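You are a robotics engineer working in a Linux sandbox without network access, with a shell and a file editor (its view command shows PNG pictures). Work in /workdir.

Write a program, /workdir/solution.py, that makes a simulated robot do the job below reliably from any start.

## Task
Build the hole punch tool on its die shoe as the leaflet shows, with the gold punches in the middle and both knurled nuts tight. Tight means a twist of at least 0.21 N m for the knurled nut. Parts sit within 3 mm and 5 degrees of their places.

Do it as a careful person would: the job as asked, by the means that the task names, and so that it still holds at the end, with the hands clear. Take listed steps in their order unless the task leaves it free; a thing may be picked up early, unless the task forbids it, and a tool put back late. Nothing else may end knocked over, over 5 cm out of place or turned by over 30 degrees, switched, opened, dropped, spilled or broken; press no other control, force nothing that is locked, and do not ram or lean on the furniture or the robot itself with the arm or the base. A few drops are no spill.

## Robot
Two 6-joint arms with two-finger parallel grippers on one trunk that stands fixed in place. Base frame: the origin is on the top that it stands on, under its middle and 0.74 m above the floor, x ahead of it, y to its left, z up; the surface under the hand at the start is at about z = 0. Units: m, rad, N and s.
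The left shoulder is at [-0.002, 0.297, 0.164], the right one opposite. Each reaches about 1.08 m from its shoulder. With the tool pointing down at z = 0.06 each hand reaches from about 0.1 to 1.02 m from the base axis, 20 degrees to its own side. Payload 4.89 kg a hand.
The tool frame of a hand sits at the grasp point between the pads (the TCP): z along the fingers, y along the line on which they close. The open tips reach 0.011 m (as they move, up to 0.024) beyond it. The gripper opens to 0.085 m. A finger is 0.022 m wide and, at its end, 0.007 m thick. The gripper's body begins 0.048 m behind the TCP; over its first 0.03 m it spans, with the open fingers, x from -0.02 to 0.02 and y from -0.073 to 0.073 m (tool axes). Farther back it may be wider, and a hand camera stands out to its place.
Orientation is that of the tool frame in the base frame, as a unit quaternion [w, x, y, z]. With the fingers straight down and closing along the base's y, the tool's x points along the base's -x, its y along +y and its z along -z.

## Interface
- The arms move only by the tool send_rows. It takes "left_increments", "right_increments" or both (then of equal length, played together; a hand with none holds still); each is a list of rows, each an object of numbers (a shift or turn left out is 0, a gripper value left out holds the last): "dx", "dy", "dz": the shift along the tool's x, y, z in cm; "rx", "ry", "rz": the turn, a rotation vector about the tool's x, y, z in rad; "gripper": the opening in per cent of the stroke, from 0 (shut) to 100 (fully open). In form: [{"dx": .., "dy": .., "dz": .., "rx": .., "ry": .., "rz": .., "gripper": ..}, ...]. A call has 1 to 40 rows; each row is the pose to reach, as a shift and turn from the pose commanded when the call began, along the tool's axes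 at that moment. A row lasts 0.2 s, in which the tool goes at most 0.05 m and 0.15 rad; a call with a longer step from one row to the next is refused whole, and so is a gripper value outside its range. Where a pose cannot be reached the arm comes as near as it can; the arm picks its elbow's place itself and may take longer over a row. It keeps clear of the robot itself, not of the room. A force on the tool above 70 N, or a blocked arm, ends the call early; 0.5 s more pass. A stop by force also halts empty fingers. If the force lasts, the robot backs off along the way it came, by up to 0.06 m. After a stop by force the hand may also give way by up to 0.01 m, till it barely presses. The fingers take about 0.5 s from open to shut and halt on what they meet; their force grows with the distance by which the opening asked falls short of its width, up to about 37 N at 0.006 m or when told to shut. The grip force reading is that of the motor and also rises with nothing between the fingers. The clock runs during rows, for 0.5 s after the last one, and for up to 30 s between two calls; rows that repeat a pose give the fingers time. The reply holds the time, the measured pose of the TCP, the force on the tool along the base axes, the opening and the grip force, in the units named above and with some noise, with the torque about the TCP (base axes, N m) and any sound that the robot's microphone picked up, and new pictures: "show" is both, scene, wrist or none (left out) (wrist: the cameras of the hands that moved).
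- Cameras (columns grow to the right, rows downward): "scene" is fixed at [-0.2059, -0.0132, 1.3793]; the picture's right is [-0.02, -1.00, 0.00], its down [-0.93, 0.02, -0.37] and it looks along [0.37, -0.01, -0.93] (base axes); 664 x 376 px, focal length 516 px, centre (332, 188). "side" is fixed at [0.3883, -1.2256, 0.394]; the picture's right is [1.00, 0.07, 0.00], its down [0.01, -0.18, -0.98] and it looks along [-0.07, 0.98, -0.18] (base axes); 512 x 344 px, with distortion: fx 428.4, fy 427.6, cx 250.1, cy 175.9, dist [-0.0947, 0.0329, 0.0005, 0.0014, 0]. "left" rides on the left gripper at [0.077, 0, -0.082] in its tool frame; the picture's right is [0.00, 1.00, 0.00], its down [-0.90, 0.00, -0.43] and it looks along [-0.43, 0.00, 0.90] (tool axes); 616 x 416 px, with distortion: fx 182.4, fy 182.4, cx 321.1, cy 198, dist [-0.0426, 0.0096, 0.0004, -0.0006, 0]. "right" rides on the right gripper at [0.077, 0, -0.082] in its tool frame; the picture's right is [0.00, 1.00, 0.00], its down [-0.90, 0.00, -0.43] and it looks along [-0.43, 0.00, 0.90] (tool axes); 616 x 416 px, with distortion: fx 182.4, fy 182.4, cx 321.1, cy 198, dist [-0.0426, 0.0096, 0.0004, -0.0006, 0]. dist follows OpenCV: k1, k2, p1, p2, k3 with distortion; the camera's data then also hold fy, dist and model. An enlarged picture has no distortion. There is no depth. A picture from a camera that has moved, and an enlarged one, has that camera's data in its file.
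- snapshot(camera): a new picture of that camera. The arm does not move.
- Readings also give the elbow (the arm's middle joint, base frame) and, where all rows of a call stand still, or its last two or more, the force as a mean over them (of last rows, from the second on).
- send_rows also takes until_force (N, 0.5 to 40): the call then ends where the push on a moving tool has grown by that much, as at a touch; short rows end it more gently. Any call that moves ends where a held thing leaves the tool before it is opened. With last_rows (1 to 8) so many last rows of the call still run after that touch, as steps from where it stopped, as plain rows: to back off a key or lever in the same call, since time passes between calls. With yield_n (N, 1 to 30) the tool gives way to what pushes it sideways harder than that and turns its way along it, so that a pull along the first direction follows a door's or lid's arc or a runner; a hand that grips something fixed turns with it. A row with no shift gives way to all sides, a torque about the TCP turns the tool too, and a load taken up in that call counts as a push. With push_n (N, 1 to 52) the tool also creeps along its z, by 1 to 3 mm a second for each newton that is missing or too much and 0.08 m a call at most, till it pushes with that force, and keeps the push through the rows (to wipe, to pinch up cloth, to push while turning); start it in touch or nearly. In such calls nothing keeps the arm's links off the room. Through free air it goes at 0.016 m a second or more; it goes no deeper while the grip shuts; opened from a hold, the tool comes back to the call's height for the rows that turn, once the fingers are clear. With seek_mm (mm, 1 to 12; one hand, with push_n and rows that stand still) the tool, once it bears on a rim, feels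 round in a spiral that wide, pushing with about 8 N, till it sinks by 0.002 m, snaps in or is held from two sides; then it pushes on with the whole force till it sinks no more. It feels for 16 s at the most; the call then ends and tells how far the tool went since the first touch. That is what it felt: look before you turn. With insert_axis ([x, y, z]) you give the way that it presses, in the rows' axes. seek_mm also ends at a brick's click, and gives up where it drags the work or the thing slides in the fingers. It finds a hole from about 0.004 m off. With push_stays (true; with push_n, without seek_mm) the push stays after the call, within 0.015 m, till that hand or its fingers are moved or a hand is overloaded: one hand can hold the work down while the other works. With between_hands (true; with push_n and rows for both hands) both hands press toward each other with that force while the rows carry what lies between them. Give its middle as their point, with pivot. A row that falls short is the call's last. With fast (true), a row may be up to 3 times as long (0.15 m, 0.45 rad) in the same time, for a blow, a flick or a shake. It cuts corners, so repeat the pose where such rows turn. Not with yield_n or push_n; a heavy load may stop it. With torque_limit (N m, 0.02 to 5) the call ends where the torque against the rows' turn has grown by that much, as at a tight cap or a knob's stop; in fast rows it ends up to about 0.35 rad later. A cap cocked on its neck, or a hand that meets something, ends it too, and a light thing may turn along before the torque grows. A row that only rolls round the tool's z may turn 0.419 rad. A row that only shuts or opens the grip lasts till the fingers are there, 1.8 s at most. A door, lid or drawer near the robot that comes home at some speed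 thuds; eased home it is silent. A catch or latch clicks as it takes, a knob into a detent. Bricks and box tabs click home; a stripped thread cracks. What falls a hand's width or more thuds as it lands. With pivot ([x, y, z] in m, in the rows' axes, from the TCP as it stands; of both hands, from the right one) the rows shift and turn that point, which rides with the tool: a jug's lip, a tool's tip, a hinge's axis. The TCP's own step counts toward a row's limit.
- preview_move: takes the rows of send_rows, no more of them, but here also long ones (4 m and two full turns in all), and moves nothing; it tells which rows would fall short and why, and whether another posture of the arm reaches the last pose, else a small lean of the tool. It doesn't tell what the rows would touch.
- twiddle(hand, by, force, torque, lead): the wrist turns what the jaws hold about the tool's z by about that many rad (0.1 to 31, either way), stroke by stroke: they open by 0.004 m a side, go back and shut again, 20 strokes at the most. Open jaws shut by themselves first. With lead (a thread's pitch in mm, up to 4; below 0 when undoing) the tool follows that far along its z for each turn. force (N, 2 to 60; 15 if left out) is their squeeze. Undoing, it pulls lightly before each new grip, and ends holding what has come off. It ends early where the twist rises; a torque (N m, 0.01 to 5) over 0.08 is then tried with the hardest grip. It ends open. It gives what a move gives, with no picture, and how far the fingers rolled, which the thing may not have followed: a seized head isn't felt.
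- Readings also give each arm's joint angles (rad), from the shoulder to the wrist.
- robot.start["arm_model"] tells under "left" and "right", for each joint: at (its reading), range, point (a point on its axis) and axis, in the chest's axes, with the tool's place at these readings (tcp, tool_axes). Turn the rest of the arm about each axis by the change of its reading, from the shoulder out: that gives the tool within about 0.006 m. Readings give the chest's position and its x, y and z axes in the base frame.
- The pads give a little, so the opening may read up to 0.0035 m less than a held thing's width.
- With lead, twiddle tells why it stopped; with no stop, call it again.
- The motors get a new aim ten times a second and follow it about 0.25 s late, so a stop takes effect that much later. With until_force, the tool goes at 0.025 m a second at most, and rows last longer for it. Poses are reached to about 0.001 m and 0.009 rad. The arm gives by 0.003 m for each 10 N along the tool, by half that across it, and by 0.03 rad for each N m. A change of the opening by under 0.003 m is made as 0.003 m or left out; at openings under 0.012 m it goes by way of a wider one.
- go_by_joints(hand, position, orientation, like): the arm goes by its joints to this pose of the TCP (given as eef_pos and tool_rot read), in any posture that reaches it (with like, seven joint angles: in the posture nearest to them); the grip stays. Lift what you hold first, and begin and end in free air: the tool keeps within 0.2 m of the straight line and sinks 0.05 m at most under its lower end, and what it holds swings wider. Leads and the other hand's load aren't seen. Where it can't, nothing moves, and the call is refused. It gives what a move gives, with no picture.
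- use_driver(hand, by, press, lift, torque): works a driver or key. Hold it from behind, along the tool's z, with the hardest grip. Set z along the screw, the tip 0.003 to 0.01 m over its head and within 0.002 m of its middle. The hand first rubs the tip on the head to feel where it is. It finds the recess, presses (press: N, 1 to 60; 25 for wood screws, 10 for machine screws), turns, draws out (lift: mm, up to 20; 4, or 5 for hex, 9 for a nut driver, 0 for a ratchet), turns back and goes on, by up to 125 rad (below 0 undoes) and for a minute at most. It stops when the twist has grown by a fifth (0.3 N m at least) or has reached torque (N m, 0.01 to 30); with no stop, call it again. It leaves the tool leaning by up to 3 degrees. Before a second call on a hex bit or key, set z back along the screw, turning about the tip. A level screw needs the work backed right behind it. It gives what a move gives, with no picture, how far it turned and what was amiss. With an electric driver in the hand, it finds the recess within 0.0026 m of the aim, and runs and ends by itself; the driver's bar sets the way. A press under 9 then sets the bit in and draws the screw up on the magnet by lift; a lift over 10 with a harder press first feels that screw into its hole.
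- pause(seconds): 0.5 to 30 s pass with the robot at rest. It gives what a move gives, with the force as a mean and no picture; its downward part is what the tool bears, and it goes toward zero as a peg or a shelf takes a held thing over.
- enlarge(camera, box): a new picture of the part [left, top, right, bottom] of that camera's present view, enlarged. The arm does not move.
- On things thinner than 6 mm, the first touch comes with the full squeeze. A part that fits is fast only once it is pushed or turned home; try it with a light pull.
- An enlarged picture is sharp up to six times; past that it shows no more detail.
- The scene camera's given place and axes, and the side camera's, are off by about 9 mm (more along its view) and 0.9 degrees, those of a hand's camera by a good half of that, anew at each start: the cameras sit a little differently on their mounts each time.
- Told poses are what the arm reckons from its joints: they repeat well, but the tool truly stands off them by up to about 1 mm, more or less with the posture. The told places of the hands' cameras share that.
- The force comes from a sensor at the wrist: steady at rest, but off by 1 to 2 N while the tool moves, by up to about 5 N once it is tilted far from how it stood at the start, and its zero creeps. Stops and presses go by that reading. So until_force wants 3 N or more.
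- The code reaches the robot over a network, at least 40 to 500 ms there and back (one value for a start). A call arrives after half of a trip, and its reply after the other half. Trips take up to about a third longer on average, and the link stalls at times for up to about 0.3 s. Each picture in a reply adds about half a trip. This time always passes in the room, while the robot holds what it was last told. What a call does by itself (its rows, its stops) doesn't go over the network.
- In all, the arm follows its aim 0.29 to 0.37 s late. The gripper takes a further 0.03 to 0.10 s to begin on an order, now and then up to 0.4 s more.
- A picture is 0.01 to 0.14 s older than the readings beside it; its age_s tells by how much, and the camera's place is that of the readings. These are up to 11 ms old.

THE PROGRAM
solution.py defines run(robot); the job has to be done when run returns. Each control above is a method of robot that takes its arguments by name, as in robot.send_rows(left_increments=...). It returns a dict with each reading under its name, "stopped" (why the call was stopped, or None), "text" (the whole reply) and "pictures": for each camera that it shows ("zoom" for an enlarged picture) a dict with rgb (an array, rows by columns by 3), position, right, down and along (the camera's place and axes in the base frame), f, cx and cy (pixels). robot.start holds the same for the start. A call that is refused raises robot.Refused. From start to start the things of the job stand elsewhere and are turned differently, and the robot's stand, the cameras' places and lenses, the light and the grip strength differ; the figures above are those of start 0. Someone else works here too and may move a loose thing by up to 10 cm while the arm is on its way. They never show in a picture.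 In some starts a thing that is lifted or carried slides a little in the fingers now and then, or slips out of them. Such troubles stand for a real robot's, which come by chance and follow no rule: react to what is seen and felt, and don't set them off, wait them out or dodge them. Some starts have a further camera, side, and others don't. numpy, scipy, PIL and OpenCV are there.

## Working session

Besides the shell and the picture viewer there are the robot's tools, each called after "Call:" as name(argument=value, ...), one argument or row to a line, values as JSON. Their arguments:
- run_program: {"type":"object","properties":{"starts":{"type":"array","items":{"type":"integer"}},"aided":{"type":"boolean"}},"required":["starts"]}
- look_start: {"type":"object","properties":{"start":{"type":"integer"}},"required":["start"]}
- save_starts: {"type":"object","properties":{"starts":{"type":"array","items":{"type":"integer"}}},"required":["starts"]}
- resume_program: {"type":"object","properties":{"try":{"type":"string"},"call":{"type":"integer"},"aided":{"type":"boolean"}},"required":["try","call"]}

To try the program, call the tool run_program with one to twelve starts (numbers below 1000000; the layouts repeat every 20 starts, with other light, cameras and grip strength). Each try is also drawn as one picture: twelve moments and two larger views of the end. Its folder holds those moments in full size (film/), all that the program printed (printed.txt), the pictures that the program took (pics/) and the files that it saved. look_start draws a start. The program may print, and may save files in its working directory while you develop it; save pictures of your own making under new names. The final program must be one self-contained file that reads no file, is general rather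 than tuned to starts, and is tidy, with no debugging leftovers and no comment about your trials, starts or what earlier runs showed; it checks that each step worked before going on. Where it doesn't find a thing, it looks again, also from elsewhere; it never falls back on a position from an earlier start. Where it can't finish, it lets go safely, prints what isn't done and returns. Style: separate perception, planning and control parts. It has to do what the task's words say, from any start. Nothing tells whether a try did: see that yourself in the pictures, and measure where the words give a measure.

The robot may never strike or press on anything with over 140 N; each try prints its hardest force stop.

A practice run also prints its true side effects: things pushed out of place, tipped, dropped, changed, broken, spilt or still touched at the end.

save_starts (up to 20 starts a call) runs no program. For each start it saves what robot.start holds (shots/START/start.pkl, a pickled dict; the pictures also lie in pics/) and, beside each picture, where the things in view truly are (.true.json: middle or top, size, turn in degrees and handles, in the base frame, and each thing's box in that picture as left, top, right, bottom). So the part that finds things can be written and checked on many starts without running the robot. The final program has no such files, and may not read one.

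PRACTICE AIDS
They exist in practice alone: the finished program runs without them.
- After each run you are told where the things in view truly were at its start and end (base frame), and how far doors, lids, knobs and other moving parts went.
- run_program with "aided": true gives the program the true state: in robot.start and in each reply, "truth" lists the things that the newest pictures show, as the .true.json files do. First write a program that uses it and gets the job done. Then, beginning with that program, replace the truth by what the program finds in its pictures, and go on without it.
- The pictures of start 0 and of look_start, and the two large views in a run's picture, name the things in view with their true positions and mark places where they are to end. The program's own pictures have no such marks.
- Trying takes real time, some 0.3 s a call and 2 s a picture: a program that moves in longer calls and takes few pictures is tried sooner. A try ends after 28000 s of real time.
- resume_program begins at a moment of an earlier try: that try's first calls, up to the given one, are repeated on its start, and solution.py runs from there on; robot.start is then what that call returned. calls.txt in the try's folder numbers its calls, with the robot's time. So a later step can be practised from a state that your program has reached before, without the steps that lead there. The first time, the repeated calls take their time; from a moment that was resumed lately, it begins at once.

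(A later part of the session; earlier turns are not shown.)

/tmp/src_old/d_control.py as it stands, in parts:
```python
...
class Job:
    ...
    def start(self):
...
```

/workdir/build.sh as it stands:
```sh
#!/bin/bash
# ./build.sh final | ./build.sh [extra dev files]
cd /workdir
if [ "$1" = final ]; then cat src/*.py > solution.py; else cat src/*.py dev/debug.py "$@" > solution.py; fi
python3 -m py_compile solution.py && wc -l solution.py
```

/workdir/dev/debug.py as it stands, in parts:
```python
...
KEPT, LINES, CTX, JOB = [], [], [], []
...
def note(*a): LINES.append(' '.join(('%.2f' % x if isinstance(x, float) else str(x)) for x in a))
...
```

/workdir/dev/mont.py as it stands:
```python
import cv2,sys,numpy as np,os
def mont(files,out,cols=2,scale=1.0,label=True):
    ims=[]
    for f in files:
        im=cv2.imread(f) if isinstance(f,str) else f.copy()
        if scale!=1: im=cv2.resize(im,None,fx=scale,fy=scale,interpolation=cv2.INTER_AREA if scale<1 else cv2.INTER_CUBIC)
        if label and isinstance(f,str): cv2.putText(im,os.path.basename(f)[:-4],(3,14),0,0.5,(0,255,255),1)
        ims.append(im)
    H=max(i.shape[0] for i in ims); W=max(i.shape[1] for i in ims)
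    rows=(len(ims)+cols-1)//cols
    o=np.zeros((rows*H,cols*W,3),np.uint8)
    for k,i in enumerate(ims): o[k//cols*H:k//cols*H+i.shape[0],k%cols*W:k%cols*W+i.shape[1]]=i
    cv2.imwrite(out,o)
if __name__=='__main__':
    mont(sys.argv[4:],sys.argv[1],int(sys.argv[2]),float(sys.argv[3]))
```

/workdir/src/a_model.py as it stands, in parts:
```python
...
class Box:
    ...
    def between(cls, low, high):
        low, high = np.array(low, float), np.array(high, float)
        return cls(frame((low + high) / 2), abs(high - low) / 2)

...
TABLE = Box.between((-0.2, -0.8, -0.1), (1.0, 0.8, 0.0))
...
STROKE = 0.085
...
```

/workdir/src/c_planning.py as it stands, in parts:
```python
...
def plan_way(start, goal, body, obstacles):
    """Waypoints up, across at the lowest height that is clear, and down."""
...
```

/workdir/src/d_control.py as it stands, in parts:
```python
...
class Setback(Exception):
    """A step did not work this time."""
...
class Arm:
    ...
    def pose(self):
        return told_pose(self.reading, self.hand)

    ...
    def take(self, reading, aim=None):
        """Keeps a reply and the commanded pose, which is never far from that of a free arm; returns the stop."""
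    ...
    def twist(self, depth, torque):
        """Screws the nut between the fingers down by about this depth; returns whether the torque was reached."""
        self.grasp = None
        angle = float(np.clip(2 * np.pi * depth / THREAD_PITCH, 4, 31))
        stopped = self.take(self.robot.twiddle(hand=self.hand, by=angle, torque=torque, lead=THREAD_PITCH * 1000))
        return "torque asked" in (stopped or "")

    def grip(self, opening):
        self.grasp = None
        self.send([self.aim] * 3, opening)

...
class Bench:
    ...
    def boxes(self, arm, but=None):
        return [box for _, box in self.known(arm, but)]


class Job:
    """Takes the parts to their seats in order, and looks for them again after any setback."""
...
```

```bash
cd /workdir && cat src/d_control.py
```

```text
# =============================================================================
# Control
# =============================================================================

GOOD_FIT = 0.5
STEPS_PER_SEAT = 12
NUT_TORQUES = (0.30, 0.26, 0.235)


class Setback(Exception):
    """A step did not work this time."""


class DeadEnd(Exception):
    """The job can't be finished."""


def told_pose(reading, hand):
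    w, x, y, z = reading[hand + "_tool_rot"]
    return frame(reading[hand + "_eef_pos"], Rotation.from_quat([x, y, z, w]).as_rotvec())


def told_camera(picture):
    axes = np.c_[picture["right"], picture["down"], picture["along"]]
    return frame(picture["position"], Rotation.from_matrix(axes).as_rotvec())


class Arm:
    """One arm with its gripper and camera.  Each arm measures the shoe itself, as its readings are a little off."""

    def __init__(self, robot, hand):
        self.robot, self.hand, self.reading = robot, hand, robot.start
        self.base = np.array(robot.start["arm_model"][hand]["point"][0])
        self.side = np.sign(self.base[1])
        self.home = tool_pose((0.33, self.side * 0.26, 0.34))
        self.lens = robot.start["pictures"][hand]
        self.aim = self.pose
        self.told_mount = self.mount = inv(self.pose) @ told_camera(self.lens)
        self.table = self.shoe = self.grasp = None

    @property
    def pose(self):
        return told_pose(self.reading, self.hand)

    @property
    def width(self):
        return self.reading[self.hand + "_width"]

    @property
    def force(self):
        return np.array(self.reading[self.hand + "_contact_force"])

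    @property
    def body(self):
        """The boxes of the gripper and of what it holds, in the tool's frame."""
        return gripper_boxes(self.width) + (Thing(self.grasp.kind, self.grasp.held).boxes if self.grasp else [])

    def rows(self, poses, opening=None):
        rows = []
        for pose in poses:
            step = inv(self.aim) @ pose
            row = dict(zip(("dx", "dy", "dz", "rx", "ry", "rz"), np.r_[step[:3, 3] * 100, turn_of(step)].tolist()))
            if opening is not None:
                row["gripper"] = float(np.clip(100 * opening / STROKE, 0, 100))
            rows.append(row)
        return {self.hand + "_increments": rows}

    def take(self, reading, aim=None):
        """Keeps a reply and the commanded pose, which is never far from that of a free arm; returns the stop."""
        self.reading = reading
        self.aim = pose = self.pose
        if aim is not None and not reading["stopped"]:
            self.aim = frame(turn=np.clip(turn_of(aim @ inv(pose)), -0.007, 0.007)) @ pose
            self.aim[:3, 3] = pose[:3, 3] + np.clip(aim[:3, 3] - pose[:3, 3], -0.0006, 0.0006)
        if self.grasp and self.width < self.grasp.width - 0.007:
            self.grasp = None
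            raise Setback("it slipped out of the fingers")
        return reading["stopped"]

    def send(self, poses, opening=None, **options):
        """Moves through the poses; returns why it was stopped, or None."""
        for first in range(0, len(poses), 40):
            batch = poses[first:first + 40]
            stopped = self.take(self.robot.send_rows(**self.rows(batch, opening), **options), batch[-1])
            if stopped:
                return stopped
        return None

    def move(self, *waypoints, opening=None, step=0.035):
        poses = [self.aim]
        for waypoint in waypoints:
            poses += between(poses[-1], waypoint, step, 0.13)
        if self.send(poses[1:] + poses[-1:], opening) or norm(self.pose[:3, 3] - poses[-1][:3, 3]) > 0.004:
            raise Setback(f"the {self.hand} arm did not get to where it was sent")

    def rise(self, height, step=0.02):
        self.move(raised(self.aim, height), step=step)

    def settle(self, goal):
        """Moves to the goal as closely as the arm can; a long move alone ends a little off."""
        for _ in range(4):
            if abs(self.pose - goal)[:3, 3].max() < 0.0006 and abs(turn_of(self.pose @ inv(goal))).max() < 0.006:
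                return
            self.move(goal, step=0.01)

    def feel(self, goal, force, step=0.002):
        """Moves slowly till the push has grown by force; returns whether it touched."""
        return bool(self.send(between(self.aim, goal, step, 0.03), until_force=force))

    def seek(self):
        """Feels round for the hole under the held part and lets the part sink in."""
        down = self.aim[:3, :3].T @ -UP
        self.take(self.robot.send_rows(**self.rows([self.aim] * 3), push_n=8, seek_mm=4, insert_axis=down.tolist()))

    def twist(self, depth, torque):
        """Screws the nut between the fingers down by about this depth; returns whether the torque was reached."""
        self.grasp = None
        angle = float(np.clip(2 * np.pi * depth / THREAD_PITCH, 4, 31))
        stopped = self.take(self.robot.twiddle(hand=self.hand, by=angle, torque=torque, lead=THREAD_PITCH * 1000))
        return "torque asked" in (stopped or "")

    def grip(self, opening):
        self.grasp = None
        self.send([self.aim] * 3, opening)

    def reaches(self, goals):
        """Whether the arm can come down to each of these poses in turn."""
        poses = [self.aim]
        for goal in goals:
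            high = max(poses[-1][2, 3], goal[2, 3] + HOVER)
            poses += between(at_height(poses[-1], high), at_height(goal, high), 0.3, 0.8) + [goal]
        try:
            return "fall short" not in self.robot.preview_move(**self.rows(poses[1:]))["text"]
        except self.robot.Refused:
            return False

    def look(self, points=None):
        """A picture of the points, as large as it can be, or else of all that lies before the fingers."""
        lens = self.lens
        size = np.array(lens["rgb"].shape[1::-1], float)
        if points is None:
            low, high = size * [0.22, 0], size * [0.82, 0.6]
        else:
            seen = apply(inv(self.pose @ self.mount), points)
            pixels = seen[:, :2] / np.maximum(seen[:, 2:], 0.02) * lens["f"] + [lens["cx"], lens["cy"]]
            span = size * np.clip(np.max((np.ptp(pixels, axis=0) + 16) / size), 1 / 5, 1)
            low = np.clip((pixels.min(0) + pixels.max(0) - span) / 2, 0, size - span)
            high = low + span
        picture = self.robot.enlarge(camera=self.hand, box=[int(v) for v in (*low, *high)])["pictures"]["zoom"]
        tool = told_camera(picture) @ inv(self.told_mount)
        tool[:3, 3] = self.pose[:3, 3]
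        if self.table is None:
            self.table = table_colour(picture["rgb"])
        return View(picture, tool, self.width, self.mount, self.table)


class Bench:
    """What is known of the table: the loose things, the seats that are filled, and the leaflet."""

    def __init__(self):
        self.open, self.filled, self.loose = assembly_order(), [], []
        self.leaflet = {}

    def fill(self, seat):
        self.open.remove(seat)
        self.filled.append(seat)

    def missing(self, kind):
        """How many things of this kind have yet to be found."""
        needed = 1 if kind in CONTENTS else sum(seat.kind is kind for seat in self.open)
        return needed - sum(thing.kind is kind for thing in self.loose)

    def known(self, arm, but=None):
        """The colour and the box of each piece on the table."""
        paper = [("silver", box) for box in self.leaflet.values() if box]
        if arm.shoe is None:
            return paper
        things = [Thing(SHOE, arm.shoe)] + [seat.thing(arm.shoe) for seat in self.filled] + self.loose
        return ([(thing.kind.colour, box) for thing in things if thing is not but for box in thing.boxes]
                + [("silver", box) for box in shoe_fittings(arm.shoe)] + paper)

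    def boxes(self, arm, but=None):
        return [box for _, box in self.known(arm, but)]


class Job:
    """Takes the parts to their seats in order, and looks for them again after any setback."""

    def __init__(self, robot):
        self.arms = [Arm(robot, "left"), Arm(robot, "right")]
        self.bench = Bench()
        self.torques = list(NUT_TORQUES)
        self.begun = False

    # ---- getting about

    def planner(self, arm, but=None):
        return Planner(arm.base, self.bench.boxes(arm, but), arm.reaches)

    def travel(self, goal, opening=None):
        arm = self.arm
        body = arm.body + ([] if opening is None else gripper_boxes(opening))
        arm.move(*plan_way(arm.aim, goal, body, self.bench.boxes(arm) + [TABLE]), opening=opening)

    def park(self):
        if norm(self.arm.pose - self.arm.home) > 0.03:
            self.travel(self.arm.home)

    def use(self, arm):
        """Makes this the working arm; the other one waits out of the way."""
        if arm is not self.arm:
            self.park()
            self.arm = arm
        return arm

    def arms_for(self, point):
        return sorted(self.arms, key=lambda arm: -arm.side * point[1])

    # ---- finding things

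    def overlook(self, tool):
        """A wide picture of the table, without the leaflet and the feet of the arms."""
        self.travel(tool, STROKE)
        view = self.arm.look()
        if tool is self.arm.home and not self.begun:
            self.bench.leaflet[self.arm] = find_leaflet(view)
        for box in filter(None, self.bench.leaflet.values()):
            view.hide(box.corners(0.002))
        for arm in self.arms:
            view.hide(np.vstack([circle(0.085, z, *arm.base[:2]) for z in (0, 0.12)]))
        return view

    def lookouts(self, arm):
        """Tool poses from which the arm's camera overlooks the table, its own side first."""
        yield arm.home
        for x, y, z, yaw in ((0.33, 0.12, 0.32, 90), (0.46, 0.34, 0.36, 0), (0.24, 0.10, 0.34, -70), (0.44, 0.36, 0.36, 110)):
            tool = tool_pose((x, arm.side * y, z), -arm.side * np.radians(yaw))
            if arm.reaches([tool]):
                yield tool

    def measure_shoe(self, arm):
        """Finds the shoe and, from pictures of it, how the camera sits on the hand."""
        for lookout in self.lookouts(arm):
            for shoe in find_standing(self.overlook(lookout), SHOE, 0, WORK_AREA.mean(axis=0), 0.36)[:1]:
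                views = []
                for yaw, aside, height in ((0, 0, 0.30), (1, 0.06, 0.32), (1, 0.06, 0.225), (0, 0, 0.225), (-1, -0.06, 0.225)):
                    tool = tool_pose((0, 0, 0), -arm.side * yaw * np.pi / 2)
                    eye = shoe.pose[:3, 3] + [0, arm.side * aside, height]
                    self.travel(shifted(tool, eye - (tool @ arm.mount)[:3, 3]))
                    views.append(arm.look(shoe.surroundings(0.012)))
                mount, pose, support = calibrate(views, arm.told_mount, shoe.pose)
                if support > 0.7:
                    arm.mount, arm.shoe = mount, pose
                    self.travel(tool_pose(pose[:3, 3] + UP * 0.13, -arm.side * np.pi / 2))
                    arm.shoe = calibrate([arm.look(shoe.surroundings(0.005))], mount, pose, mount_known=True)[1]
                    return
        raise DeadEnd("the die shoe was not found")

    def take_stock(self, doubtful=None):
        """Finds what stands on the working arm's side as it was laid out.

        A part of the doubtful kind may have fallen, so it counts only where it was seen before.
        """
        arm, bench = self.arm, self.bench
        view = self.overlook(arm.home)
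        before, bench.loose = bench.loose, [thing for thing in bench.loose if arm.side * thing.middle[1] < 0]

        def adopt(things):
            for thing in things:
                seen = [old for old in before if old.kind is thing.kind and norm(old.middle - thing.middle) < 0.004]
                if (thing.quality > GOOD_FIT and bench.missing(thing.kind) > 0 and arm.side * thing.middle[1] > -0.03
                        and not set(seen) & set(bench.loose) and (seen or thing.kind is not doubtful)):
                    bench.loose.append(thing)

        for kind in (*CONTENTS, DIE, GUIDE, HEAD):
            if bench.missing(kind) > 0:
                adopt(find_standing(view, kind, 0, (0.33, arm.side * 0.22), 0.34, bench.boxes(arm)))
        for holder in [thing for thing in bench.loose if thing.kind in CONTENTS and thing not in before]:
            close = arm.look(holder.surroundings(0.02))
            for kind, floor in CONTENTS[holder.kind].items():
                adopt(find_standing(close, kind, floor, holder.middle, 0.07, bench.boxes(arm)))

    def examine(self, blob, kind):
        """Looks at a blob from several sides; returns the part that it is, or None."""
        arm = self.use(self.arms_for(blob.at_height(0.02))[0])
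        room = np.vstack([blob.at_height(z) + CUBE * (0.01 + max(kind.size) / 2) for z in (0.01, 0.07)])
        views = []
        for tool in self.planner(arm).viewpoints(blob.at_height(0.02), arm.mount):
            self.travel(tool, STROKE)
            views.append(arm.look(room))
        blobs = same_blobs(blob, views, kind, self.bench.known(arm))
        thing = solve_pose(blobs, views, kind, self.bench.boxes(arm)) if blobs else None
        return thing if thing and thing.quality > 0.4 else None

    def search(self, view, kind):
        """Examines the blobs in a wide picture till no part of this kind is missing."""
        for blob in find_blobs(view, kind, self.bench.known(self.arm))[:3]:
            if self.bench.missing(kind) > 0:
                thing = self.examine(blob, kind)
                if thing and all(norm(thing.middle - other.middle) > 0.008 for other in self.bench.loose if other.kind is kind):
                    self.bench.loose.append(thing)

    def find_missing(self, needed):
        """Looks for the parts that aren't where they were laid out; for the kind needed now, from all round."""
        bench, arms = self.bench, self.arms_for(self.arm.base)
        for lookouts in itertools.zip_longest(*map(self.lookouts, arms)):
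            for arm, lookout in zip(arms, lookouts):
                kinds = [kind for kind in dict.fromkeys(seat.kind for seat in bench.open) if bench.missing(kind) > 0
                         and (kind is needed or lookout is arm.home)]
                if kinds and lookout is not None:
                    self.use(arm)
                    view = self.overlook(lookout)
                    for kind in kinds:
                        self.search(view, kind)
            if bench.missing(needed) <= 0:
                return

    # ---- handling a part

    def confirm(self, thing):
        """Refines the place of a thing from a close picture; returns how far off it was."""
        arm = self.arm
        seen = refit_flat(arm.look(thing.surroundings(0.015)), thing, self.bench.boxes(arm, thing))
        if seen.quality < 0.35:
            raise Setback("it is not where it was")
        change, off = seen.pose @ inv(thing.pose), norm(seen.middle - thing.middle)
        thing.pose = seen.pose
        return change, off

    def pick(self, thing, grasp):
        """Grips a part and lifts it; the part is looked at again till the last moment."""
        arm = self.arm
        self.travel(raised(grasp.tool, HOVER), grasp.opening)
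        change, off = self.confirm(thing)
        if off > 0.005:
            raise Setback("it has been moved")
        tool = change @ grasp.tool
        arm.settle(raised(tool, HOVER))
        if arm.feel(tool, 6, 0.005):
            raise Setback("the fingers met something")
        if self.confirm(thing)[1] > 0.003:
            raise Setback("it has been moved")
        arm.grip(0)
        if abs(arm.width - grasp.width + 0.001) > 0.003:
            arm.grip(grasp.opening)
            raise Setback("the fingers did not close on it")
        self.bench.loose.remove(thing)
        arm.grasp = grasp
        arm.rise(0.045, step=0.015)
        self.check_grasp()

    def check_grasp(self):
        """Measures how the part sits in the fingers, where it may have slid."""
        arm, grasp = self.arm, self.arm.grasp
        view = arm.look(Thing(grasp.kind, arm.pose @ grasp.held).surroundings(0.008))
        thing = Thing(grasp.kind, view.tool @ grasp.held)
        if grasp.kind.round:
            seen = refit([view], thing, [0, 0, 0.005, 0, 0, 0], self.bench.boxes(arm))
        else:
            seen = refit([view], thing, [0.005, 0.001, 0.005, 0.01, 0.1, 0.01], self.bench.boxes(arm), view.tool)
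        if seen.quality > 0.4:
            grasp.held = inv(view.tool) @ seen.pose

    def bring(self, place, height):
        """Carries the held part to this height over a place."""
        arm = self.arm
        self.travel(raised(arm.grasp.tool_for(place), height + 0.006))
        self.check_grasp()
        arm.settle(raised(arm.grasp.tool_for(place), height))

    def let_go(self):
        arm = self.arm
        arm.grip(arm.width + (min(0.012, arm.grasp.opening - arm.grasp.width) if arm.grasp else 0.004))
        arm.rise(HOVER)

    def set_aside(self, place):
        """Sets the held part down on the table."""
        arm, kind = self.arm, self.arm.grasp.kind
        self.bring(place, 0.012)
        arm.feel(raised(arm.grasp.tool_for(place), -0.006), 4)
        self.let_go()
        return Thing(kind, place)

    def insert(self, place, depth):
        """Lowers the held part into its place, of which it first meets the guide this much higher."""
        arm, kind = self.arm, self.arm.grasp.kind
        final, before = arm.grasp.tool_for(place), np.inf
        for _ in range(6):
            arm.feel(at_height(arm.aim, final[2, 3] - 0.004), 6 if kind.round else 10)
            left, sideways = arm.pose[2, 3] - final[2, 3], arm.force * [1, 1, 0]
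            entered, progress = left < depth - 0.004, left < before - 0.0005
            if left < 0.0015 or (entered and not progress):
                return
            if progress and norm(sideways) > 1.5:
                arm.move(shifted(arm.aim, unit(sideways) * 0.0007))
            elif not entered and (kind.round or not progress):
                arm.seek()
                if arm.pose[2, 3] - final[2, 3] < 0.0015:
                    return
            before = left
        raise Setback("it does not go in")

    def tighten(self, final):
        """Screws down the nut between the fingers; final is the tool's pose when the nut is home."""
        arm = self.arm
        for _ in range(8):
            left = arm.pose[2, 3] - final[2, 3]
            if left < -0.002:
                break
            if arm.twist(left + 0.001, self.torques[0]) and arm.pose[2, 3] - final[2, 3] < 0.003:
                return
        self.torques = self.torques[1:] or self.torques
        raise Setback("it did not come tight")

    def verify(self, seat):
        """Checks in a picture that the part is on its seat."""
        arm, thing = self.arm, seat.thing(self.arm.shoe)
        seen = refit([arm.look(thing.surroundings(0.015))], thing, [0.0002, 0.0002, 0.005, 0, 0, 0], self.bench.boxes(arm))
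        if seen.quality < 0.4 or abs(seen.middle[2] - thing.middle[2]) > 0.0035:
            raise Setback("it is not seen on its seat")
        self.bench.fill(seat)

    def mount(self, place, seat):
        """Brings the held part onto its seat."""
        arm, depth = self.arm, seat.entry - place[2, 3]
        self.bring(place, depth + 0.005)
        if seat.kind is NUT:
            final = arm.grasp.tool_for(place)
            if not arm.feel(raised(final, 0.002), 6):
                raise Setback("it did not meet the stud")
            self.tighten(final)
        else:
            self.insert(place, depth)
        self.let_go()
        self.verify(seat)

    def retighten(self, thing, seat):
        """Goes on with a nut that is on its stud already."""
        arm = self.arm
        grasp = next((g for g in self.planner(arm, thing).grasps(thing) if g.tilt < 0.02 and arm.reaches([g.tool])), None)
        if grasp is None:
            raise Setback("the fingers can't get at it")
        final = grasp.turned_to(seat.thing(arm.shoe).pose, tool_angles(grasp.tool)[0]) @ inv(grasp.held)
        self.travel(at_height(final, grasp.tool[2, 3] + HOVER), grasp.opening)
        arm.settle(at_height(final, grasp.tool[2, 3] + HOVER))
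        if arm.feel(at_height(final, grasp.tool[2, 3]), 6, 0.005):
            raise Setback("the fingers met something")
        self.bench.loose.remove(thing)
        self.tighten(final)
        self.let_go()
        self.verify(seat)

    # ---- the job

    def advance(self, seat):
        """Takes one step toward filling a seat, with the part that was found last."""
        bench, kind = self.bench, seat.kind
        if bench.missing(kind) > 0:
            self.find_missing(kind)
        things = [thing for thing in reversed(bench.loose) if thing.kind is kind]
        if not things:
            raise DeadEnd(f"the {seat.label} was not found")
        for thing, other in itertools.product(things, bench.open):
            if other.kind is kind and other.holds(thing, self.arm.shoe):
                if kind is NUT:
                    return self.retighten(thing, other)
                bench.loose.remove(thing)
                return bench.fill(other)
        for thing in things:
            for arm in self.arms_for(thing.middle):
                move = self.planner(self.use(arm), thing).move(thing, seat, arm.shoe)
                if move:
                    self.pick(thing, move.grasp)
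                    if move.seat:
                        return self.mount(move.place, seat)
                    aside = self.set_aside(move.place)
                    return bench.loose.append(aside) if aside.tilt < 0.1 else None
        raise Setback("the fingers can't get at it")

    def free_hand(self):
        """Puts down what the working arm holds and takes the hand up."""
        arm = self.arm
        if arm.grasp:
            arm.feel(raised(arm.aim, 0.05), 15, 0.005)
            place = self.planner(arm).put_aside(arm.grasp)
            if place is not None:
                self.set_aside(place)
                return
            arm.feel(at_height(arm.aim, 0), 4, 0.005)
        self.let_go()

    def recover(self, kind):
        for _ in range(3):
            try:
                self.free_hand()
                self.take_stock(kind)
                return
            except Setback as setback:
                print(f"While recovering: {setback}")

    def prepare(self):
        for arm in self.arms:
            arm.move(at_height(arm.aim, max(arm.aim[2, 3], arm.home[2, 3])), arm.home, opening=STROKE)
            self.bench.leaflet[arm] = find_leaflet(arm.look())
        for arm in self.arms:
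            self.measure_shoe(self.use(arm))
            self.take_stock()
        self.begun = True

    def build(self):
        self.prepare()
        steps = Counter()
        while self.bench.open:
            seat = self.bench.open[0]
            steps[seat] += 1
            if steps[seat] > STEPS_PER_SEAT:
                raise DeadEnd(f"the {seat.label} could not be fitted")
            try:
                self.advance(seat)
            except Setback as setback:
                print(f"The {seat.label}: {setback}")
                self.recover(seat.kind)

    def finish(self):
        if self.arm.grasp:
            self.free_hand()
        self.park()


def run(robot):
    job = Job(robot)
    for part in (job.build, job.finish):
        try:
            part()
        except (Setback, DeadEnd, robot.Refused) as reason:
            print(f"Stopped: {reason}")
    if job.bench.open:
        print("Not done:", ", ".join(seat.label for seat in job.bench.open))
    else:
        print("The hole punch tool is built and both nuts are tight.")
```

```bash
cd /workdir && cat dev/debug.py dev/show.py dev/stat.py dev/lib.py && ls runs
```

```text
# ---- development only
import pickle, traceback, time as _time
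np.set_printoptions(suppress=True, linewidth=200, precision=1)
KEPT, LINES, CTX, JOB = [], [], [], []
INJECT = {}
def note(*a): LINES.append(' '.join(('%.2f' % x if isinstance(x, float) else str(x)) for x in a))
def brief(t): return 'None' if t is None else f'{t.kind.name} {t.middle * 1000} tilt {np.degrees(t.tilt):.0f} yaw {np.degrees(yaw_of(t.pose)):.0f} q {t.quality:.2f}'
def wrap(owner, name, after=None, before=None):
    inner = owner[name] if isinstance(owner, dict) else getattr(owner, name)
    def outer(*a, **k):
        if before: before(*a, **k)
        CTX.append(name)
        try: r = inner(*a, **k)
        finally: CTX.pop()
        if after: after(r, *a, **k)
        return r
    if isinstance(owner, dict): owner[name] = outer
    else: setattr(owner, name, outer)
def _look(view, arm, points=None):
    view.index = len(KEPT)
    KEPT.append(dict(tag=CTX[-1] if CTX else '', hand=arm.hand, rgb=cv2.imencode('.jpg', view.rgb.astype(np.uint8), [1, 97, cv2.IMWRITE_JPEG_SAMPLING_FACTOR, cv2.IMWRITE_JPEG_SAMPLING_FACTOR_444])[1], f=view.focal, cx=view.centre[0], cy=view.centre[1], tool=view.tool,
                     opening=arm.width, mount=arm.mount, table=arm.table, shoe=arm.shoe, kind=None, poses=[], line=len(LINES),
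                     known=[(c, b.pose, b.half) for c, b in JOB[0].bench.known(arm)]))
def _refit(r, views, thing, spread, *a, **k):
    if 'solve_pose' in CTX: return
    if 'find_standing' in CTX:
        KEPT[views[0].index].setdefault('things', []).append((r.kind.name, r.pose, r.quality)); return
    KEPT[views[0].index].update(kind=r.kind.name, poses=[thing.pose, r.pose])
    note('    #%d' % views[0].index, CTX[-1], 'shift', (r.middle - thing.middle) * 1000, 'turn', turn_of(r.pose @ inv(thing.pose)) * 1000, 'q', float(r.quality))
def _solve(r, blobs, views, kind, boxes):
    for v in views: KEPT[v.index].update(kind=kind.name, poses=[r.pose])
    note('    #%d' % views[0].index, 'solved', len(blobs), 'of', len(views), brief(r))
def _take(arm, r, aim=None):
    if r['stopped'] or r.get('heard'):
        text = str(r['stopped']); text = text[text.find('):') + 2:] if '):' in text else text
        note('      stop', CTX[-1] if CTX else '', text[:48], '|', r.get('heard', ''), np.array(r[arm.hand + '_eef_pos']) * 1000, np.array(r[arm.hand + '_contact_force']), 'w %.1f' % (r[arm.hand + '_width'] * 1000))
def _move(m, planner, thing, *a):
    if m is None: return note('  NO MOVE', brief(thing))
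    g = m.grasp
    note('  move', brief(thing), '| grasp', np.degrees(tool_angles(g.tool)), 'w %.0f/%.0f' % (g.width * 1000, g.opening * 1000), '| to', 'seat' if m.seat else 'table', Thing(g.kind, m.place).middle * 1000, np.degrees(tool_angles(g.tool_for(m.place))))
G = globals()
wrap(Job, '__init__', lambda r, job, robot: JOB.append(job))
wrap(Arm, 'look', _look)
wrap(Arm, 'take', before=_take)
wrap(Arm, 'twist', lambda r, arm, d, t: note('    twist %.1f' % (d * 1000), t, r, 'rolled', arm.reading.get('fingers rolled'), arm.pose[:3, 3] * 1000))
wrap(Arm, 'seek', lambda r, arm: note('    seek', arm.pose[:3, 3] * 1000))
wrap(Arm, 'grip', lambda r, arm, o: o == 0 and note('    gripped %.1f' % (arm.width * 1000), arm.force, arm.reading[arm.hand + '_grip_force']))
wrap(Arm, 'feel', lambda r, arm, *a: arm.grasp and JOB[0].place is not None and note('    left', (arm.pose - arm.grasp.tool_for(JOB[0].place))[:3, 3] * 1000, r))
Job.place = None
wrap(Job, 'bring', before=lambda job, place, h: setattr(job, 'place', place))
wrap(G, 'refit', _refit); wrap(G, 'find_standing'); wrap(G, 'solve_pose', _solve)
wrap(G, 'calibrate', lambda r, *a, **k: note('shoe', r[1][:2, 3] * 1000, float(np.degrees(yaw_of(r[1]))), float(r[2])))
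wrap(G, 'find_blobs', lambda r, v, kind, known: CTX[-1] == 'search' and note('    #%d' % v.index, 'blobs', kind.name, [(b.at_height(0.01)[:2] * 1000).round().tolist() for b in r]))
wrap(Planner, 'move', _move)
for n in ('confirm', 'check_grasp', 'verify', 'examine', 'overlook', 'search', 'measure_shoe', 'insert'): wrap(Job, n)
wrap(Job, 'take_stock', lambda r, job, *a: [note('  stock', brief(t)) for t in job.bench.loose if t.middle[1] * job.arm.side > -0.03])
wrap(Job, 'advance', before=lambda job, seat: note(seat.label, float(max(a.reading['clock'] for a in job.arms)), 'cpu', _time.process_time()))
_print = print
def print(*a): note('PRINT', *a); _print(*a)
_run = run
def run(robot):
    try: _run(robot)
    except Exception: note(traceback.format_exc()); _print(traceback.format_exc()[-150:])
    finally:
        pickle.dump(KEPT, open('kept.pkl', 'wb')); open('notes.txt', 'w').write('\n'.join(LINES) + '\n')
from lib import *
def load(run):
    run=glob.glob(f'/workdir/runs/{run}')[0] if not run.startswith('/') else run
    K=pickle.load(open(run+'/kept.pkl','rb'))
    for e in K:
        if e['rgb'].ndim<3: e['rgb']=cv2.imdecode(e['rgb'],1)
    return K
def view_of(e): return View(dict(rgb=e['rgb'],f=e['f'],cx=e['cx'],cy=e['cy']),e['tool'],e['opening'],e['mount'],e['table'])
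def known_of(e): return [(c,Box(p,h)) for c,p,h in e['known']]
def picture(e,i='',edges=True):
    v=view_of(e); ps=[p for p in e['poses'] if p is not None][-1:]
    things=[Thing(KINDS[e['kind']],p) for p in ps] if e['kind'] else []
    things+=[Thing(KINDS[k],p) for k,p,q in e.get('things',[]) if q>0.4]
    im=draw(v,things if edges else [],mask=edges)
    cv2.putText(im,f"{i} {e['tag']} {e['hand']}",(5,20),0,0.6,(0,255,255),2); return im
if __name__=='__main__':
    K=load(sys.argv[1]); sel=sys.argv[2] if len(sys.argv)>2 else ':'
    if sel=='list': print([(i,e['tag'],(e['kind'] or '')[-9:]) for i,e in enumerate(K)]); sys.exit()
    idx=[]
    for s in sel.split(','):
        if ':' in s: a,b=s.split(':'); idx+=list(range(len(K)))[int(a or 0):int(b) if b else None]
        elif s.lstrip('-').isdigit(): idx.append(int(s))
        else: idx+=[i for i,e in enumerate(K) if e['tag']==s]
    n=len(idx); cols=2 if n<=4 else 3 if n<=9 else 4
    mont([picture(K[i],i,len(sys.argv)<4) for i in idx],'/workdir/pics/m.png',cols,{2:0.9,3:0.7,4:0.55}[cols])
import re,sys,glob,numpy as np
Q={}
for d in sorted(glob.glob(f'/workdir/runs/{sys.argv[1]}_*'),key=lambda d:int(d.split('start')[1])):
    lab='';out=[];txt=open(d+'/notes.txt').read()
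    for l in txt.split('\n'):
        if ' cpu ' in l: lab=l.split(' cpu')[0].rsplit(' ',1)[0]
        m=re.match(r'\s+#(\d+) (\w+) shift \[(.*?)\] turn \[(.*?)\] q (\S+)',l)
        if m:
            v=np.array(m[3].split(),float); q=float(m[5]); k=lab.replace('right ','').replace('left ','')
            Q.setdefault((m[2],k),[]).append([q,*v])
            if q<0.55 or abs(v).max()>(2.5 if m[2]=='verify' else 2): out.append(f'  {lab} #{m[1]} {m[2]} {v} q {q}')
        if l.startswith('PRINT') and 'is built' not in l or 'solved' in l or 'NO MOVE' in l or 'Error' in l or 'INJ' in l: out.append(' '+l.strip()[:130])
        if 'the held thing left' in l: out.append('  slip at '+l[l.index('|'):][:50])
        if '  move' in l and ('table' in l or 'tilt 0 ' not in l): out.append('  '+re.sub(r' +',' ',l[l.index('| grasp'):]))
    print(d.split('/')[-1],'OK' if 'is built' in txt else 'FAILED','grip',(re.findall(r'gripped \S+ \[.*?\] (\S+)',txt) or [0])[0],'seeks',txt.count('    seek'))
    if out and len(sys.argv)<3: print('\n'.join(out))
if len(sys.argv)>2:
    np.set_printoptions(suppress=True,precision=2)
    for k,v in sorted(Q.items()):
        v=np.array(v); print(k,len(v),'q',np.percentile(v[:,0],[0,5,50]),'mean',v[:,1:].mean(0),'sd',v[:,1:].std(0))
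import glob,sys,pickle,numpy as np,cv2,time
sys.path.insert(0,'/workdir/dev')
from mont import mont
np.set_printoptions(suppress=True,linewidth=170,precision=2)
for f in sorted(glob.glob('/workdir/src/[a-c]_*.py')): exec(compile(open(f).read(),f,'exec'))
_K=(DIE,GUIDE,HEAD,SPRING,GOLD_PUNCH,BLACK_PUNCH,NUT,BLOCK,BOARD,SHOE)
class KD(dict):
    def __missing__(s,n): return next(k for k in _K if n.endswith(k.name))
KINDS=KD({k.name:k for k in _K})
def draw(view,things,scale=1,mask=True):
    im=view.rgb[...,::-1].copy()
    if mask: im[view.clear<1]=im[view.clear<1]*0.6+[0,0,60]
    im=cv2.resize(im.clip(0,255).astype(np.uint8),None,fx=scale,fy=scale,interpolation=cv2.INTER_CUBIC)
    for t in things:
        M=inv(view.camera)@t.pose; P,n=model_edges(view,t.kind,M,True)
        for u in (view.pixels(apply(M,P))+0.5)*scale-0.5: cv2.circle(im,tuple(np.round(u*8).astype(int)),6,(0,255,0),-1,cv2.LINE_AA,3)
    return im
002_start0
003_start0
004_start0
005_start0
006_start0
007_start1
007_start10
007_start12
007_start13
007_start16
007_start4
007_start8
007_start9
008_start0
009_start0
010_start0
010_start1
011_start0
012_start0
013_start1
014_start1
015_start1
016_start1
017_start2
017_start3
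017_start4
017_start5
017_start6
017_start7
017_start8
017_start9
018_start4
018_start7
019_start4
019_start7
020_start2
020_start5
021_start11
021_start14
021_start15
021_start17
021_start18
021_start19
021_start20
021_start6
021_start8
021_start9
```

```bash
cd /workdir && for s in 19 20 6; do echo == $s; sed -n '/^right nut/,$p' runs/021_start$s/notes.txt | cut -c1-170; done
```

```text
== 19
right nut 427.20 cpu 10.27
  move nut [ 272.9 -153.8   16.5] tilt 0 yaw 0 q 0.72 | grasp [90.  0. -0.] w 30/54 | to seat [330.2 -42.9  94.5] [90.  0. -0.]
    #65 confirm shift [-0.4 -0.2  0. ] turn [0. 0. 0.] q 0.95
    #66 confirm shift [0.2 0.8 0. ] turn [0. 0. 0.] q 0.96
    gripped 30.0 [0.2 0.3 0.5] 26.20
    #67 check_grasp shift [ 0.   0.  -0.1] turn [ 0. -0. -0.] q 0.98
    #68 check_grasp shift [ 0.   0.  -0.3] turn [ 0.  0. -0.] q 0.99
      stop feel  the force on the tool changed by as much as was |  [329.9 -42.3 123.1] [ 0.5 -0.1  0.5] w 29.6
    left [-0.3  0.6  8.3] True
    twist 9.3 0.30 False rolled 19.20 [329.7 -43.3 119. ]
    twist 5.2 0.30 False rolled 15.71 [330.4 -43.2 115.1]
      stop twist the twist at the wrist rose to the torque asked  |  [329.6 -42.7 114.6] [ 0.3 -0.1 -0.8] w 44.4
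    twist 1.3 0.30 True rolled 3.16 [329.6 -42.7 114.6]
    #69 verify shift [-0.1  0.   1.2] turn [0. 0. 0.] q 0.98
left nut 629.80 cpu 10.91
  move nut [ 237.7 -216.7   16.5] tilt 0 yaw 0 q 0.78 | grasp [90.  0. -0.] w 30/54 | to seat [330.2  81.1  94.5] [90.  0. -0.]
    #70 confirm shift [-0.7  0.1  0. ] turn [0. 0. 0.] q 0.96
    #71 confirm shift [0.2 0.1 0. ] turn [0. 0. 0.] q 0.97
    gripped 30.0 [ 0.4 -0.4  0.4] 25.80
    #72 check_grasp shift [0.  0.  0.7] turn [-0. -0.  0.] q 0.98
    #73 check_grasp shift [ 0.   0.  -0.1] turn [ 0.  0. -0.] q 0.99
      stop feel  the force on the tool changed by as much as was |  [330.1  81.3 122.9] [ 0.4 -0.1  0.4] w 30.0
    left [-0.1  0.2  9.1] True
    twist 10.1 0.30 False rolled 19.02 [330.5  80.9 119.7]
    twist 6.9 0.30 False rolled 15.71 [329.8  81.  117.4]
      stop twist the twist at the wrist rose to the torque asked  |  [330.5  81.4 117.8] [-0.1 -0.2 -0.3] w 45.6
    twist 4.6 0.30 True rolled 3.16 [330.5  81.4 117.8]
      stop twist the twist at the wrist rose to the torque asked  |  [330.5  81.5 117.8] [ 0.1 -0.1 -0.2] w 44.8
    twist 5.0 0.30 True rolled 0.00 [330.5  81.5 117.8]
      stop twist the twist at the wrist rose to the torque asked  |  [330.5  81.5 118. ] [ 0.1 -0.2 -0.7] w 44.8
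    twist 5.0 0.30 True rolled 0.00 [330.5  81.5 118. ]
      stop twist the twist at the wrist rose to the torque asked  |  [329.8  80.8 117.6] [ 0.1  0.  -0.1] w 44.0
    twist 5.2 0.30 True rolled 2.81 [329.8  80.8 117.6]
      stop twist the twist at the wrist rose to the torque asked  |  [329.7  80.8 117.7] [-0.1 -0.2 -0.2] w 44.8
    twist 4.8 0.30 True rolled 0.00 [329.7  80.8 117.7]
      stop twist the twist at the wrist rose to the torque asked  |  [330.4  80.9 117.2] [-0.6  0.1 -0.4] w 44.4
    twist 4.9 0.30 True rolled 3.04 [330.4  80.9 117.2]
PRINT The left nut: it did not come tight
  stock punch block [ 470.6 -233.5   15. ] tilt 0 yaw -90 q 0.93
  stock parts board [ 279.3 -199.     4. ] tilt 0 yaw -119 q 1.00
left nut 918.50 cpu 12.37
    #77 blobs nut []
    #78 blobs nut [[350.0, 28.0], [288.0, -7.0]]
    #79 solved 3 of 3 nut [330.2  81.8  94.5] tilt 0 yaw 13 q 0.79
      stop twist the twist at the wrist rose to the torque asked  |  [329.9  82.5 115.1] [-0.4 -0.8  0.5] w 44.8
    twist 1.6 0.26 True rolled 0.00 [329.9  82.5 115.1]
    #82 verify shift [-0.3 -0.1  1.2] turn [0. 0. 0.] q 0.93
PRINT The hole punch tool is built and both nuts are tight.
== 20
right nut 343.90 cpu 9.98
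  move nut [ 230.6 -146.4   16.5] tilt 0 yaw 0 q 0.84 | grasp [90.  0. -0.] w 30/54 | to seat [329.2 -42.1  94.5] [90.  0. -0.]
    #65 confirm shift [0.  0.2 0. ] turn [0. 0. 0.] q 0.92
    #66 confirm shift [0.2 0.1 0. ] turn [0. 0. 0.] q 0.97
    gripped 30.0 [0.1 0.2 0.7] 20.70
    #67 check_grasp shift [0.  0.  0.8] turn [ 0. -0. -0.] q 0.93
    #68 check_grasp shift [0. 0. 0.] turn [ 0.  0. -0.] q 0.90
      stop feel  the force on the tool changed by as much as was |  [329.6 -42.2 122.6] [0.1 0.  0.8] w 30.0
    left [ 0.4 -0.1  9. ] True
    twist 10.0 0.30 False rolled 19.20 [329.7 -42.1 118.2]
    twist 5.6 0.30 False rolled 15.71 [330.  -42.2 113.8]
    twist 1.2 0.30 False rolled 6.18 [329.6 -42.7 113.3]
      stop twist the twist at the wrist rose to the torque asked  |  [329.7 -42.2 113.2] [-0.4 -0.1  0. ] w 44.8
    twist 0.7 0.30 True rolled 0.14 [329.7 -42.2 113.2]
    #69 verify shift [ 0.2 -0.1  1.2] turn [ 0.  0. -0.] q 0.92
left nut 564.20 cpu 10.80
  move nut [196.1 -83.2  16.5] tilt 0 yaw 0 q 0.89 | grasp [90.  0. -0.] w 30/54 | to seat [329.4  81.9  94.5] [90.  0. -0.]
    #70 confirm shift [ 0.2 -0.1  0. ] turn [0. 0. 0.] q 0.95
    #71 confirm shift [-0.   0.2  0. ] turn [0. 0. 0.] q 0.96
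    gripped 30.0 [-0.3  0.5  0. ] 21.10
    #72 check_grasp shift [0.  0.  0.5] turn [-0. -0. -0.] q 0.84
    #73 check_grasp shift [0. 0. 0.] turn [-0. -0.  0.] q 0.94
      stop feel  the force on the tool changed by as much as was |  [329.6  81.5 122.7] [0.  0.4 0.5] w 30.0
    left [ 0.2 -0.4  8.7] True
    twist 9.7 0.30 False rolled 19.02 [329.6  81.5 119.8]
    twist 6.8 0.30 False rolled 15.71 [329.9  82.3 115.8]
    twist 2.8 0.30 False rolled 12.57 [329.8  82.2 114.8]
    twist 1.8 0.30 False rolled 9.27 [329.9  82.  114.7]
    twist 1.7 0.30 False rolled 8.76 [329.8  82.3 114. ]
    twist 1.0 0.30 False rolled 5.24 [329.5  81.9 113.7]
      stop twist the twist at the wrist rose to the torque asked  |  [330.3  80.7 115. ] [-0.5  0.1  0.2] w 44.8
    twist 0.7 0.30 True rolled 1.80 [330.3  80.7 115. ]
    #74 verify shift [ 0.  -0.   0.2] turn [ 0.  0. -0.] q 0.88
PRINT The hole punch tool is built and both nuts are tight.
== 6
right nut 370.00 cpu 10.04
  move nut [ 282.7 -158.    16.5] tilt 0 yaw 0 q 0.68 | grasp [90.  0. -0.] w 30/54 | to seat [330.  -41.8  94.5] [90.  0. -0.]
    #65 confirm shift [ 0.6 -0.   0. ] turn [0. 0. 0.] q 0.94
    #66 confirm shift [-0.1  0.1  0. ] turn [0. 0. 0.] q 0.97
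    gripped 30.0 [-0.4  0.1  0.5] 40.70
    #67 check_grasp shift [0.  0.  0.2] turn [-0. -0.  0.] q 0.94
    #68 check_grasp shift [0. 0. 0.] turn [ 0. -0.  0.] q 0.97
      stop feel  the force on the tool changed by as much as was |  [329.8 -41.5 122.7] [-0.3  0.3  0.7] w 29.5
    left [-0.2  0.3  8.4] True
    twist 9.4 0.30 False rolled 19.20 [329.7 -42.8 118.4]
    twist 5.1 0.30 False rolled 15.71 [329.5 -42.2 115.1]
      stop twist the twist at the wrist rose to the torque asked  |  [330.1 -42.5 114.6] [-0.1  0.   0.4] w 44.4
    twist 1.8 0.30 True rolled 2.23 [330.1 -42.5 114.6]
    #69 verify shift [ 0.  -0.   1.8] turn [ 0.  0. -0.] q 0.86
left nut 556.40 cpu 10.71
  move nut [ 277.2 -229.9   16.5] tilt 0 yaw 0 q 0.70 | grasp [90.  0. -0.] w 30/54 | to seat [329.5  82.2  94.5] [90.  0. -0.]
    #70 confirm shift [ 0.5 -0.1  0. ] turn [0. 0. 0.] q 0.92
    #71 confirm shift [-0.2  0.2  0. ] turn [0. 0. 0.] q 0.97
    gripped 30.0 [-0.4 -0.3  1.1] 40.90
    #72 check_grasp shift [0.  0.  0.3] turn [ 0. -0.  0.] q 0.92
    #73 check_grasp shift [ 0.  0. -0.] turn [-0. -0.  0.] q 0.97
      stop feel  the force on the tool changed by as much as was |  [329.9  82.3 122.7] [0.3 0.2 0.9] w 29.5
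    left [0.4 0.1 8.5] True
    twist 9.5 0.30 False rolled 19.02 [329.7  81.9 118.3]
    twist 5.1 0.30 False rolled 15.71 [330.   81.6 115. ]
      stop twist the twist at the wrist rose to the torque asked  |  [330.2  81.8 114.4] [ 0.  -0.2  0.4] w 44.4
    twist 1.8 0.30 True rolled 2.22 [330.2  81.8 114.4]
    #74 verify shift [0.1 0.  2.7] turn [ 0.  0. -0.] q 0.90
PRINT The hole punch tool is built and both nuts are tight.
```

```bash
cd /workdir && ls runs/021_start19 && cat runs/021_start19/printed.txt && grep -n -i twiddle runs/021_start19/calls.txt | head -20; ls runs/021_start19/pics | wc -l
```

```text
calls.txt
film
film.png
kept.pkl
notes.txt
pics
printed.txt
solution.py
The left nut: it did not come tight
The hole punch tool is built and both nuts are tight.
238:238 528.1 s twiddle
239:239 591.6 s twiddle
240:240 626.3 s twiddle
258:258 719.2 s twiddle
259:259 783.5 s twiddle
260:260 818.0 s twiddle
261:261 830.3 s twiddle
262:262 842.4 s twiddle
263:263 869.0 s twiddle
264:264 881.2 s twiddle
265:265 910.4 s twiddle
289:289 963.0 s twiddle
174
```

```bash
cd /workdir && grep -H -B4 -A3 "the held thing left" runs/*/notes.txt | cut -c1-200 | head -70
```

```text
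runs/017_start3/notes.txt-   open (array([ 0.06, -0.26]), array([0.98, 0.98, 0.98, 1.  ]))
runs/017_start3/notes.txt-   gripped w 50.0 [-0.7 -0.4  0.7] 21.800 [-0.05 -0.08 -0.12]
runs/017_start3/notes.txt-   closed shift [-0.28  0.01 -0.1 ] turn [ 0.67  3.65 -0.39] sup 0.99 w 50.0 F [-0.7 -0.4  0.7] [-0.03, -0.06, -0.02]
runs/017_start3/notes.txt-   lifted shift [-0.27  0.06 -0.11] turn [1.66 3.25 0.26] sup 1.00 w 50.0 F [-1.1 -0.7 -3.3] [0.07, -0.13, -0.06]
runs/017_start3/notes.txt:SETBACK the left arm was stopped: stopped in row 10 (left hand): the held thing left the tool; the commanded pose is now the measured one [0.3  0.06 0.15] 0.000 {'clock': 75.
runs/017_start3/notes.txt-   survey black die plate [(array([236.79,  71.13]), np.float64(0.73))]
runs/017_start3/notes.txt-   survey silver guide plate [(array([329.93, 257.8 ]), np.float64(0.83))]
runs/017_start3/notes.txt-   survey blue head plate [(array([401.53, 227.93]), np.float64(0.78))]
--
runs/017_start7/notes.txt-   grasp 0 [ 1.57  0.   -0.  ] 0.054 moved 0.9 [0.88 0.88 0.9  1.  ]
runs/017_start7/notes.txt-   open (array([-0.07,  0.54]), array([0.86, 0.91, 0.89, 1.  ]))
runs/017_start7/notes.txt-   gripped w 29.9 [-0.3  0.6  0.4] 20.700 [0.1  0.31 0.25]
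runs/017_start7/notes.txt-   closed shift [-0.54  0.5  -0.21] turn [ -0.58 -62.4   -0.07] sup 0.87 w 29.9 F [-0.3  0.6  0.4] [-0.12, -0.03, 0.0]
runs/017_start7/notes.txt:SETBACK the right arm was stopped: stopped in row 5 (right hand): the held thing left the tool; the commanded pose is now the measured one [ 0.4  -0.12  0.07] 0.000 {'clock':
runs/017_start7/notes.txt-   survey knurled nut [(array([ 395.02, -124.2 ]), np.float64(0.75))]
runs/017_start7/notes.txt-   survey punch block [(array([ 403.51, -248.51]), np.float64(0.78))]
runs/017_start7/notes.txt-   survey parts board [(array([ 178.32, -178.26]), np.float64(0.96))]
--
runs/020_start5/notes.txt-    #60 confirm shift [ 0.2 -0.1  0. ] turn [ 0.   0.  -1.5] q 0.94
runs/020_start5/notes.txt-    #61 confirm shift [0.1 0.5 0. ] turn [0.  0.  0.9] q 0.94
runs/020_start5/notes.txt-    gripped 36.0 [ 0.7 -0.4 -0.2] 26.40
runs/020_start5/notes.txt-    #62 check_grasp shift [-0.4  0.7  0.4] turn [-0.8 -1.2  0.1] q 1.00
runs/020_start5/notes.txt:      stop bring  the held thing left the tool; the commanded pos |  [399.5 279.2 141.5] [ 0.1  0.5 -0.3] w 0.0
runs/020_start5/notes.txt-PRINT The head plate: it slipped out of the fingers
runs/020_start5/notes.txt-    gripped 0.0 [ 0.1  0.5 -0.4] 19.50
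runs/020_start5/notes.txt-head plate 401.20 cpu 7.39
```

```bash
cd /workdir && python3 - <<'E'
import re
p='src/d_control.py'; s=open(p).read()
s=s.replace("""            if arm.twist(left + 0.001, self.torques[0]) and arm.pose[2, 3] - final[2, 3] < 0.003:
                return
""","""            if arm.twist(left + 0.001, self.torques[0]) and arm.pose[2, 3] - final[2, 3] < 0.006:
                return
""")
open(p,'w').write(s)
E
cat > dev/inject.py <<'E'

# ---- practice experiment: open the fingers during some carries, to exercise the recovery code
PROB = {'spring': 0.3, 'gold punch': 0.3, 'black punch': 0.3, 'nut': 0.3, 'die plate': 0.15, 'guide plate': 0.15, 'head plate': 0.15}
DONE, RNG = set(), []
_travel = Job.travel
def _travel2(job, goal, opening=None):
    arm = job.arm
    if not RNG: RNG.append(np.random.default_rng(int(arm.robot.start['pictures']['left']['rgb'].astype(int).sum()) + globals().get('SALT', 0)))
    seat = job.bench.open[0] if job.bench.open else None
    if arm.grasp and CTX and CTX[-1] == 'bring' and seat not in DONE:
        DONE.add(seat)
        u, f = RNG[0].random(2)
        if u < PROB[arm.grasp.kind.name]:
            poses = [arm.aim]
            for w in plan_way(arm.aim, goal, arm.body, job.bench.boxes(arm) + [TABLE]): poses += between(poses[-1], w, 0.035, 0.13)
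            poses = poses[1:] + poses[-1:] * 3
            k = int(f * (len(poses) - 3))
            rows = arm.rows(poses[:k + 3]); lst = rows[arm.hand + '_increments']
            for r in lst[k:]: r['gripper'] = min(100.0, 100 * (arm.width + 0.008) / STROKE)
            note('INJ drop', arm.grasp.kind.name, 'at', poses[k][:3, 3] * 1000)
            arm.grasp = None
            arm.take(arm.robot.send_rows(**rows), poses[k + 2]); arm.grip(0)
            raise Setback('dropped on purpose')
    return _travel(job, goal, opening)
Job.travel = _travel2
E
./build.sh dev/inject.py
```

```text
1637 solution.py
```

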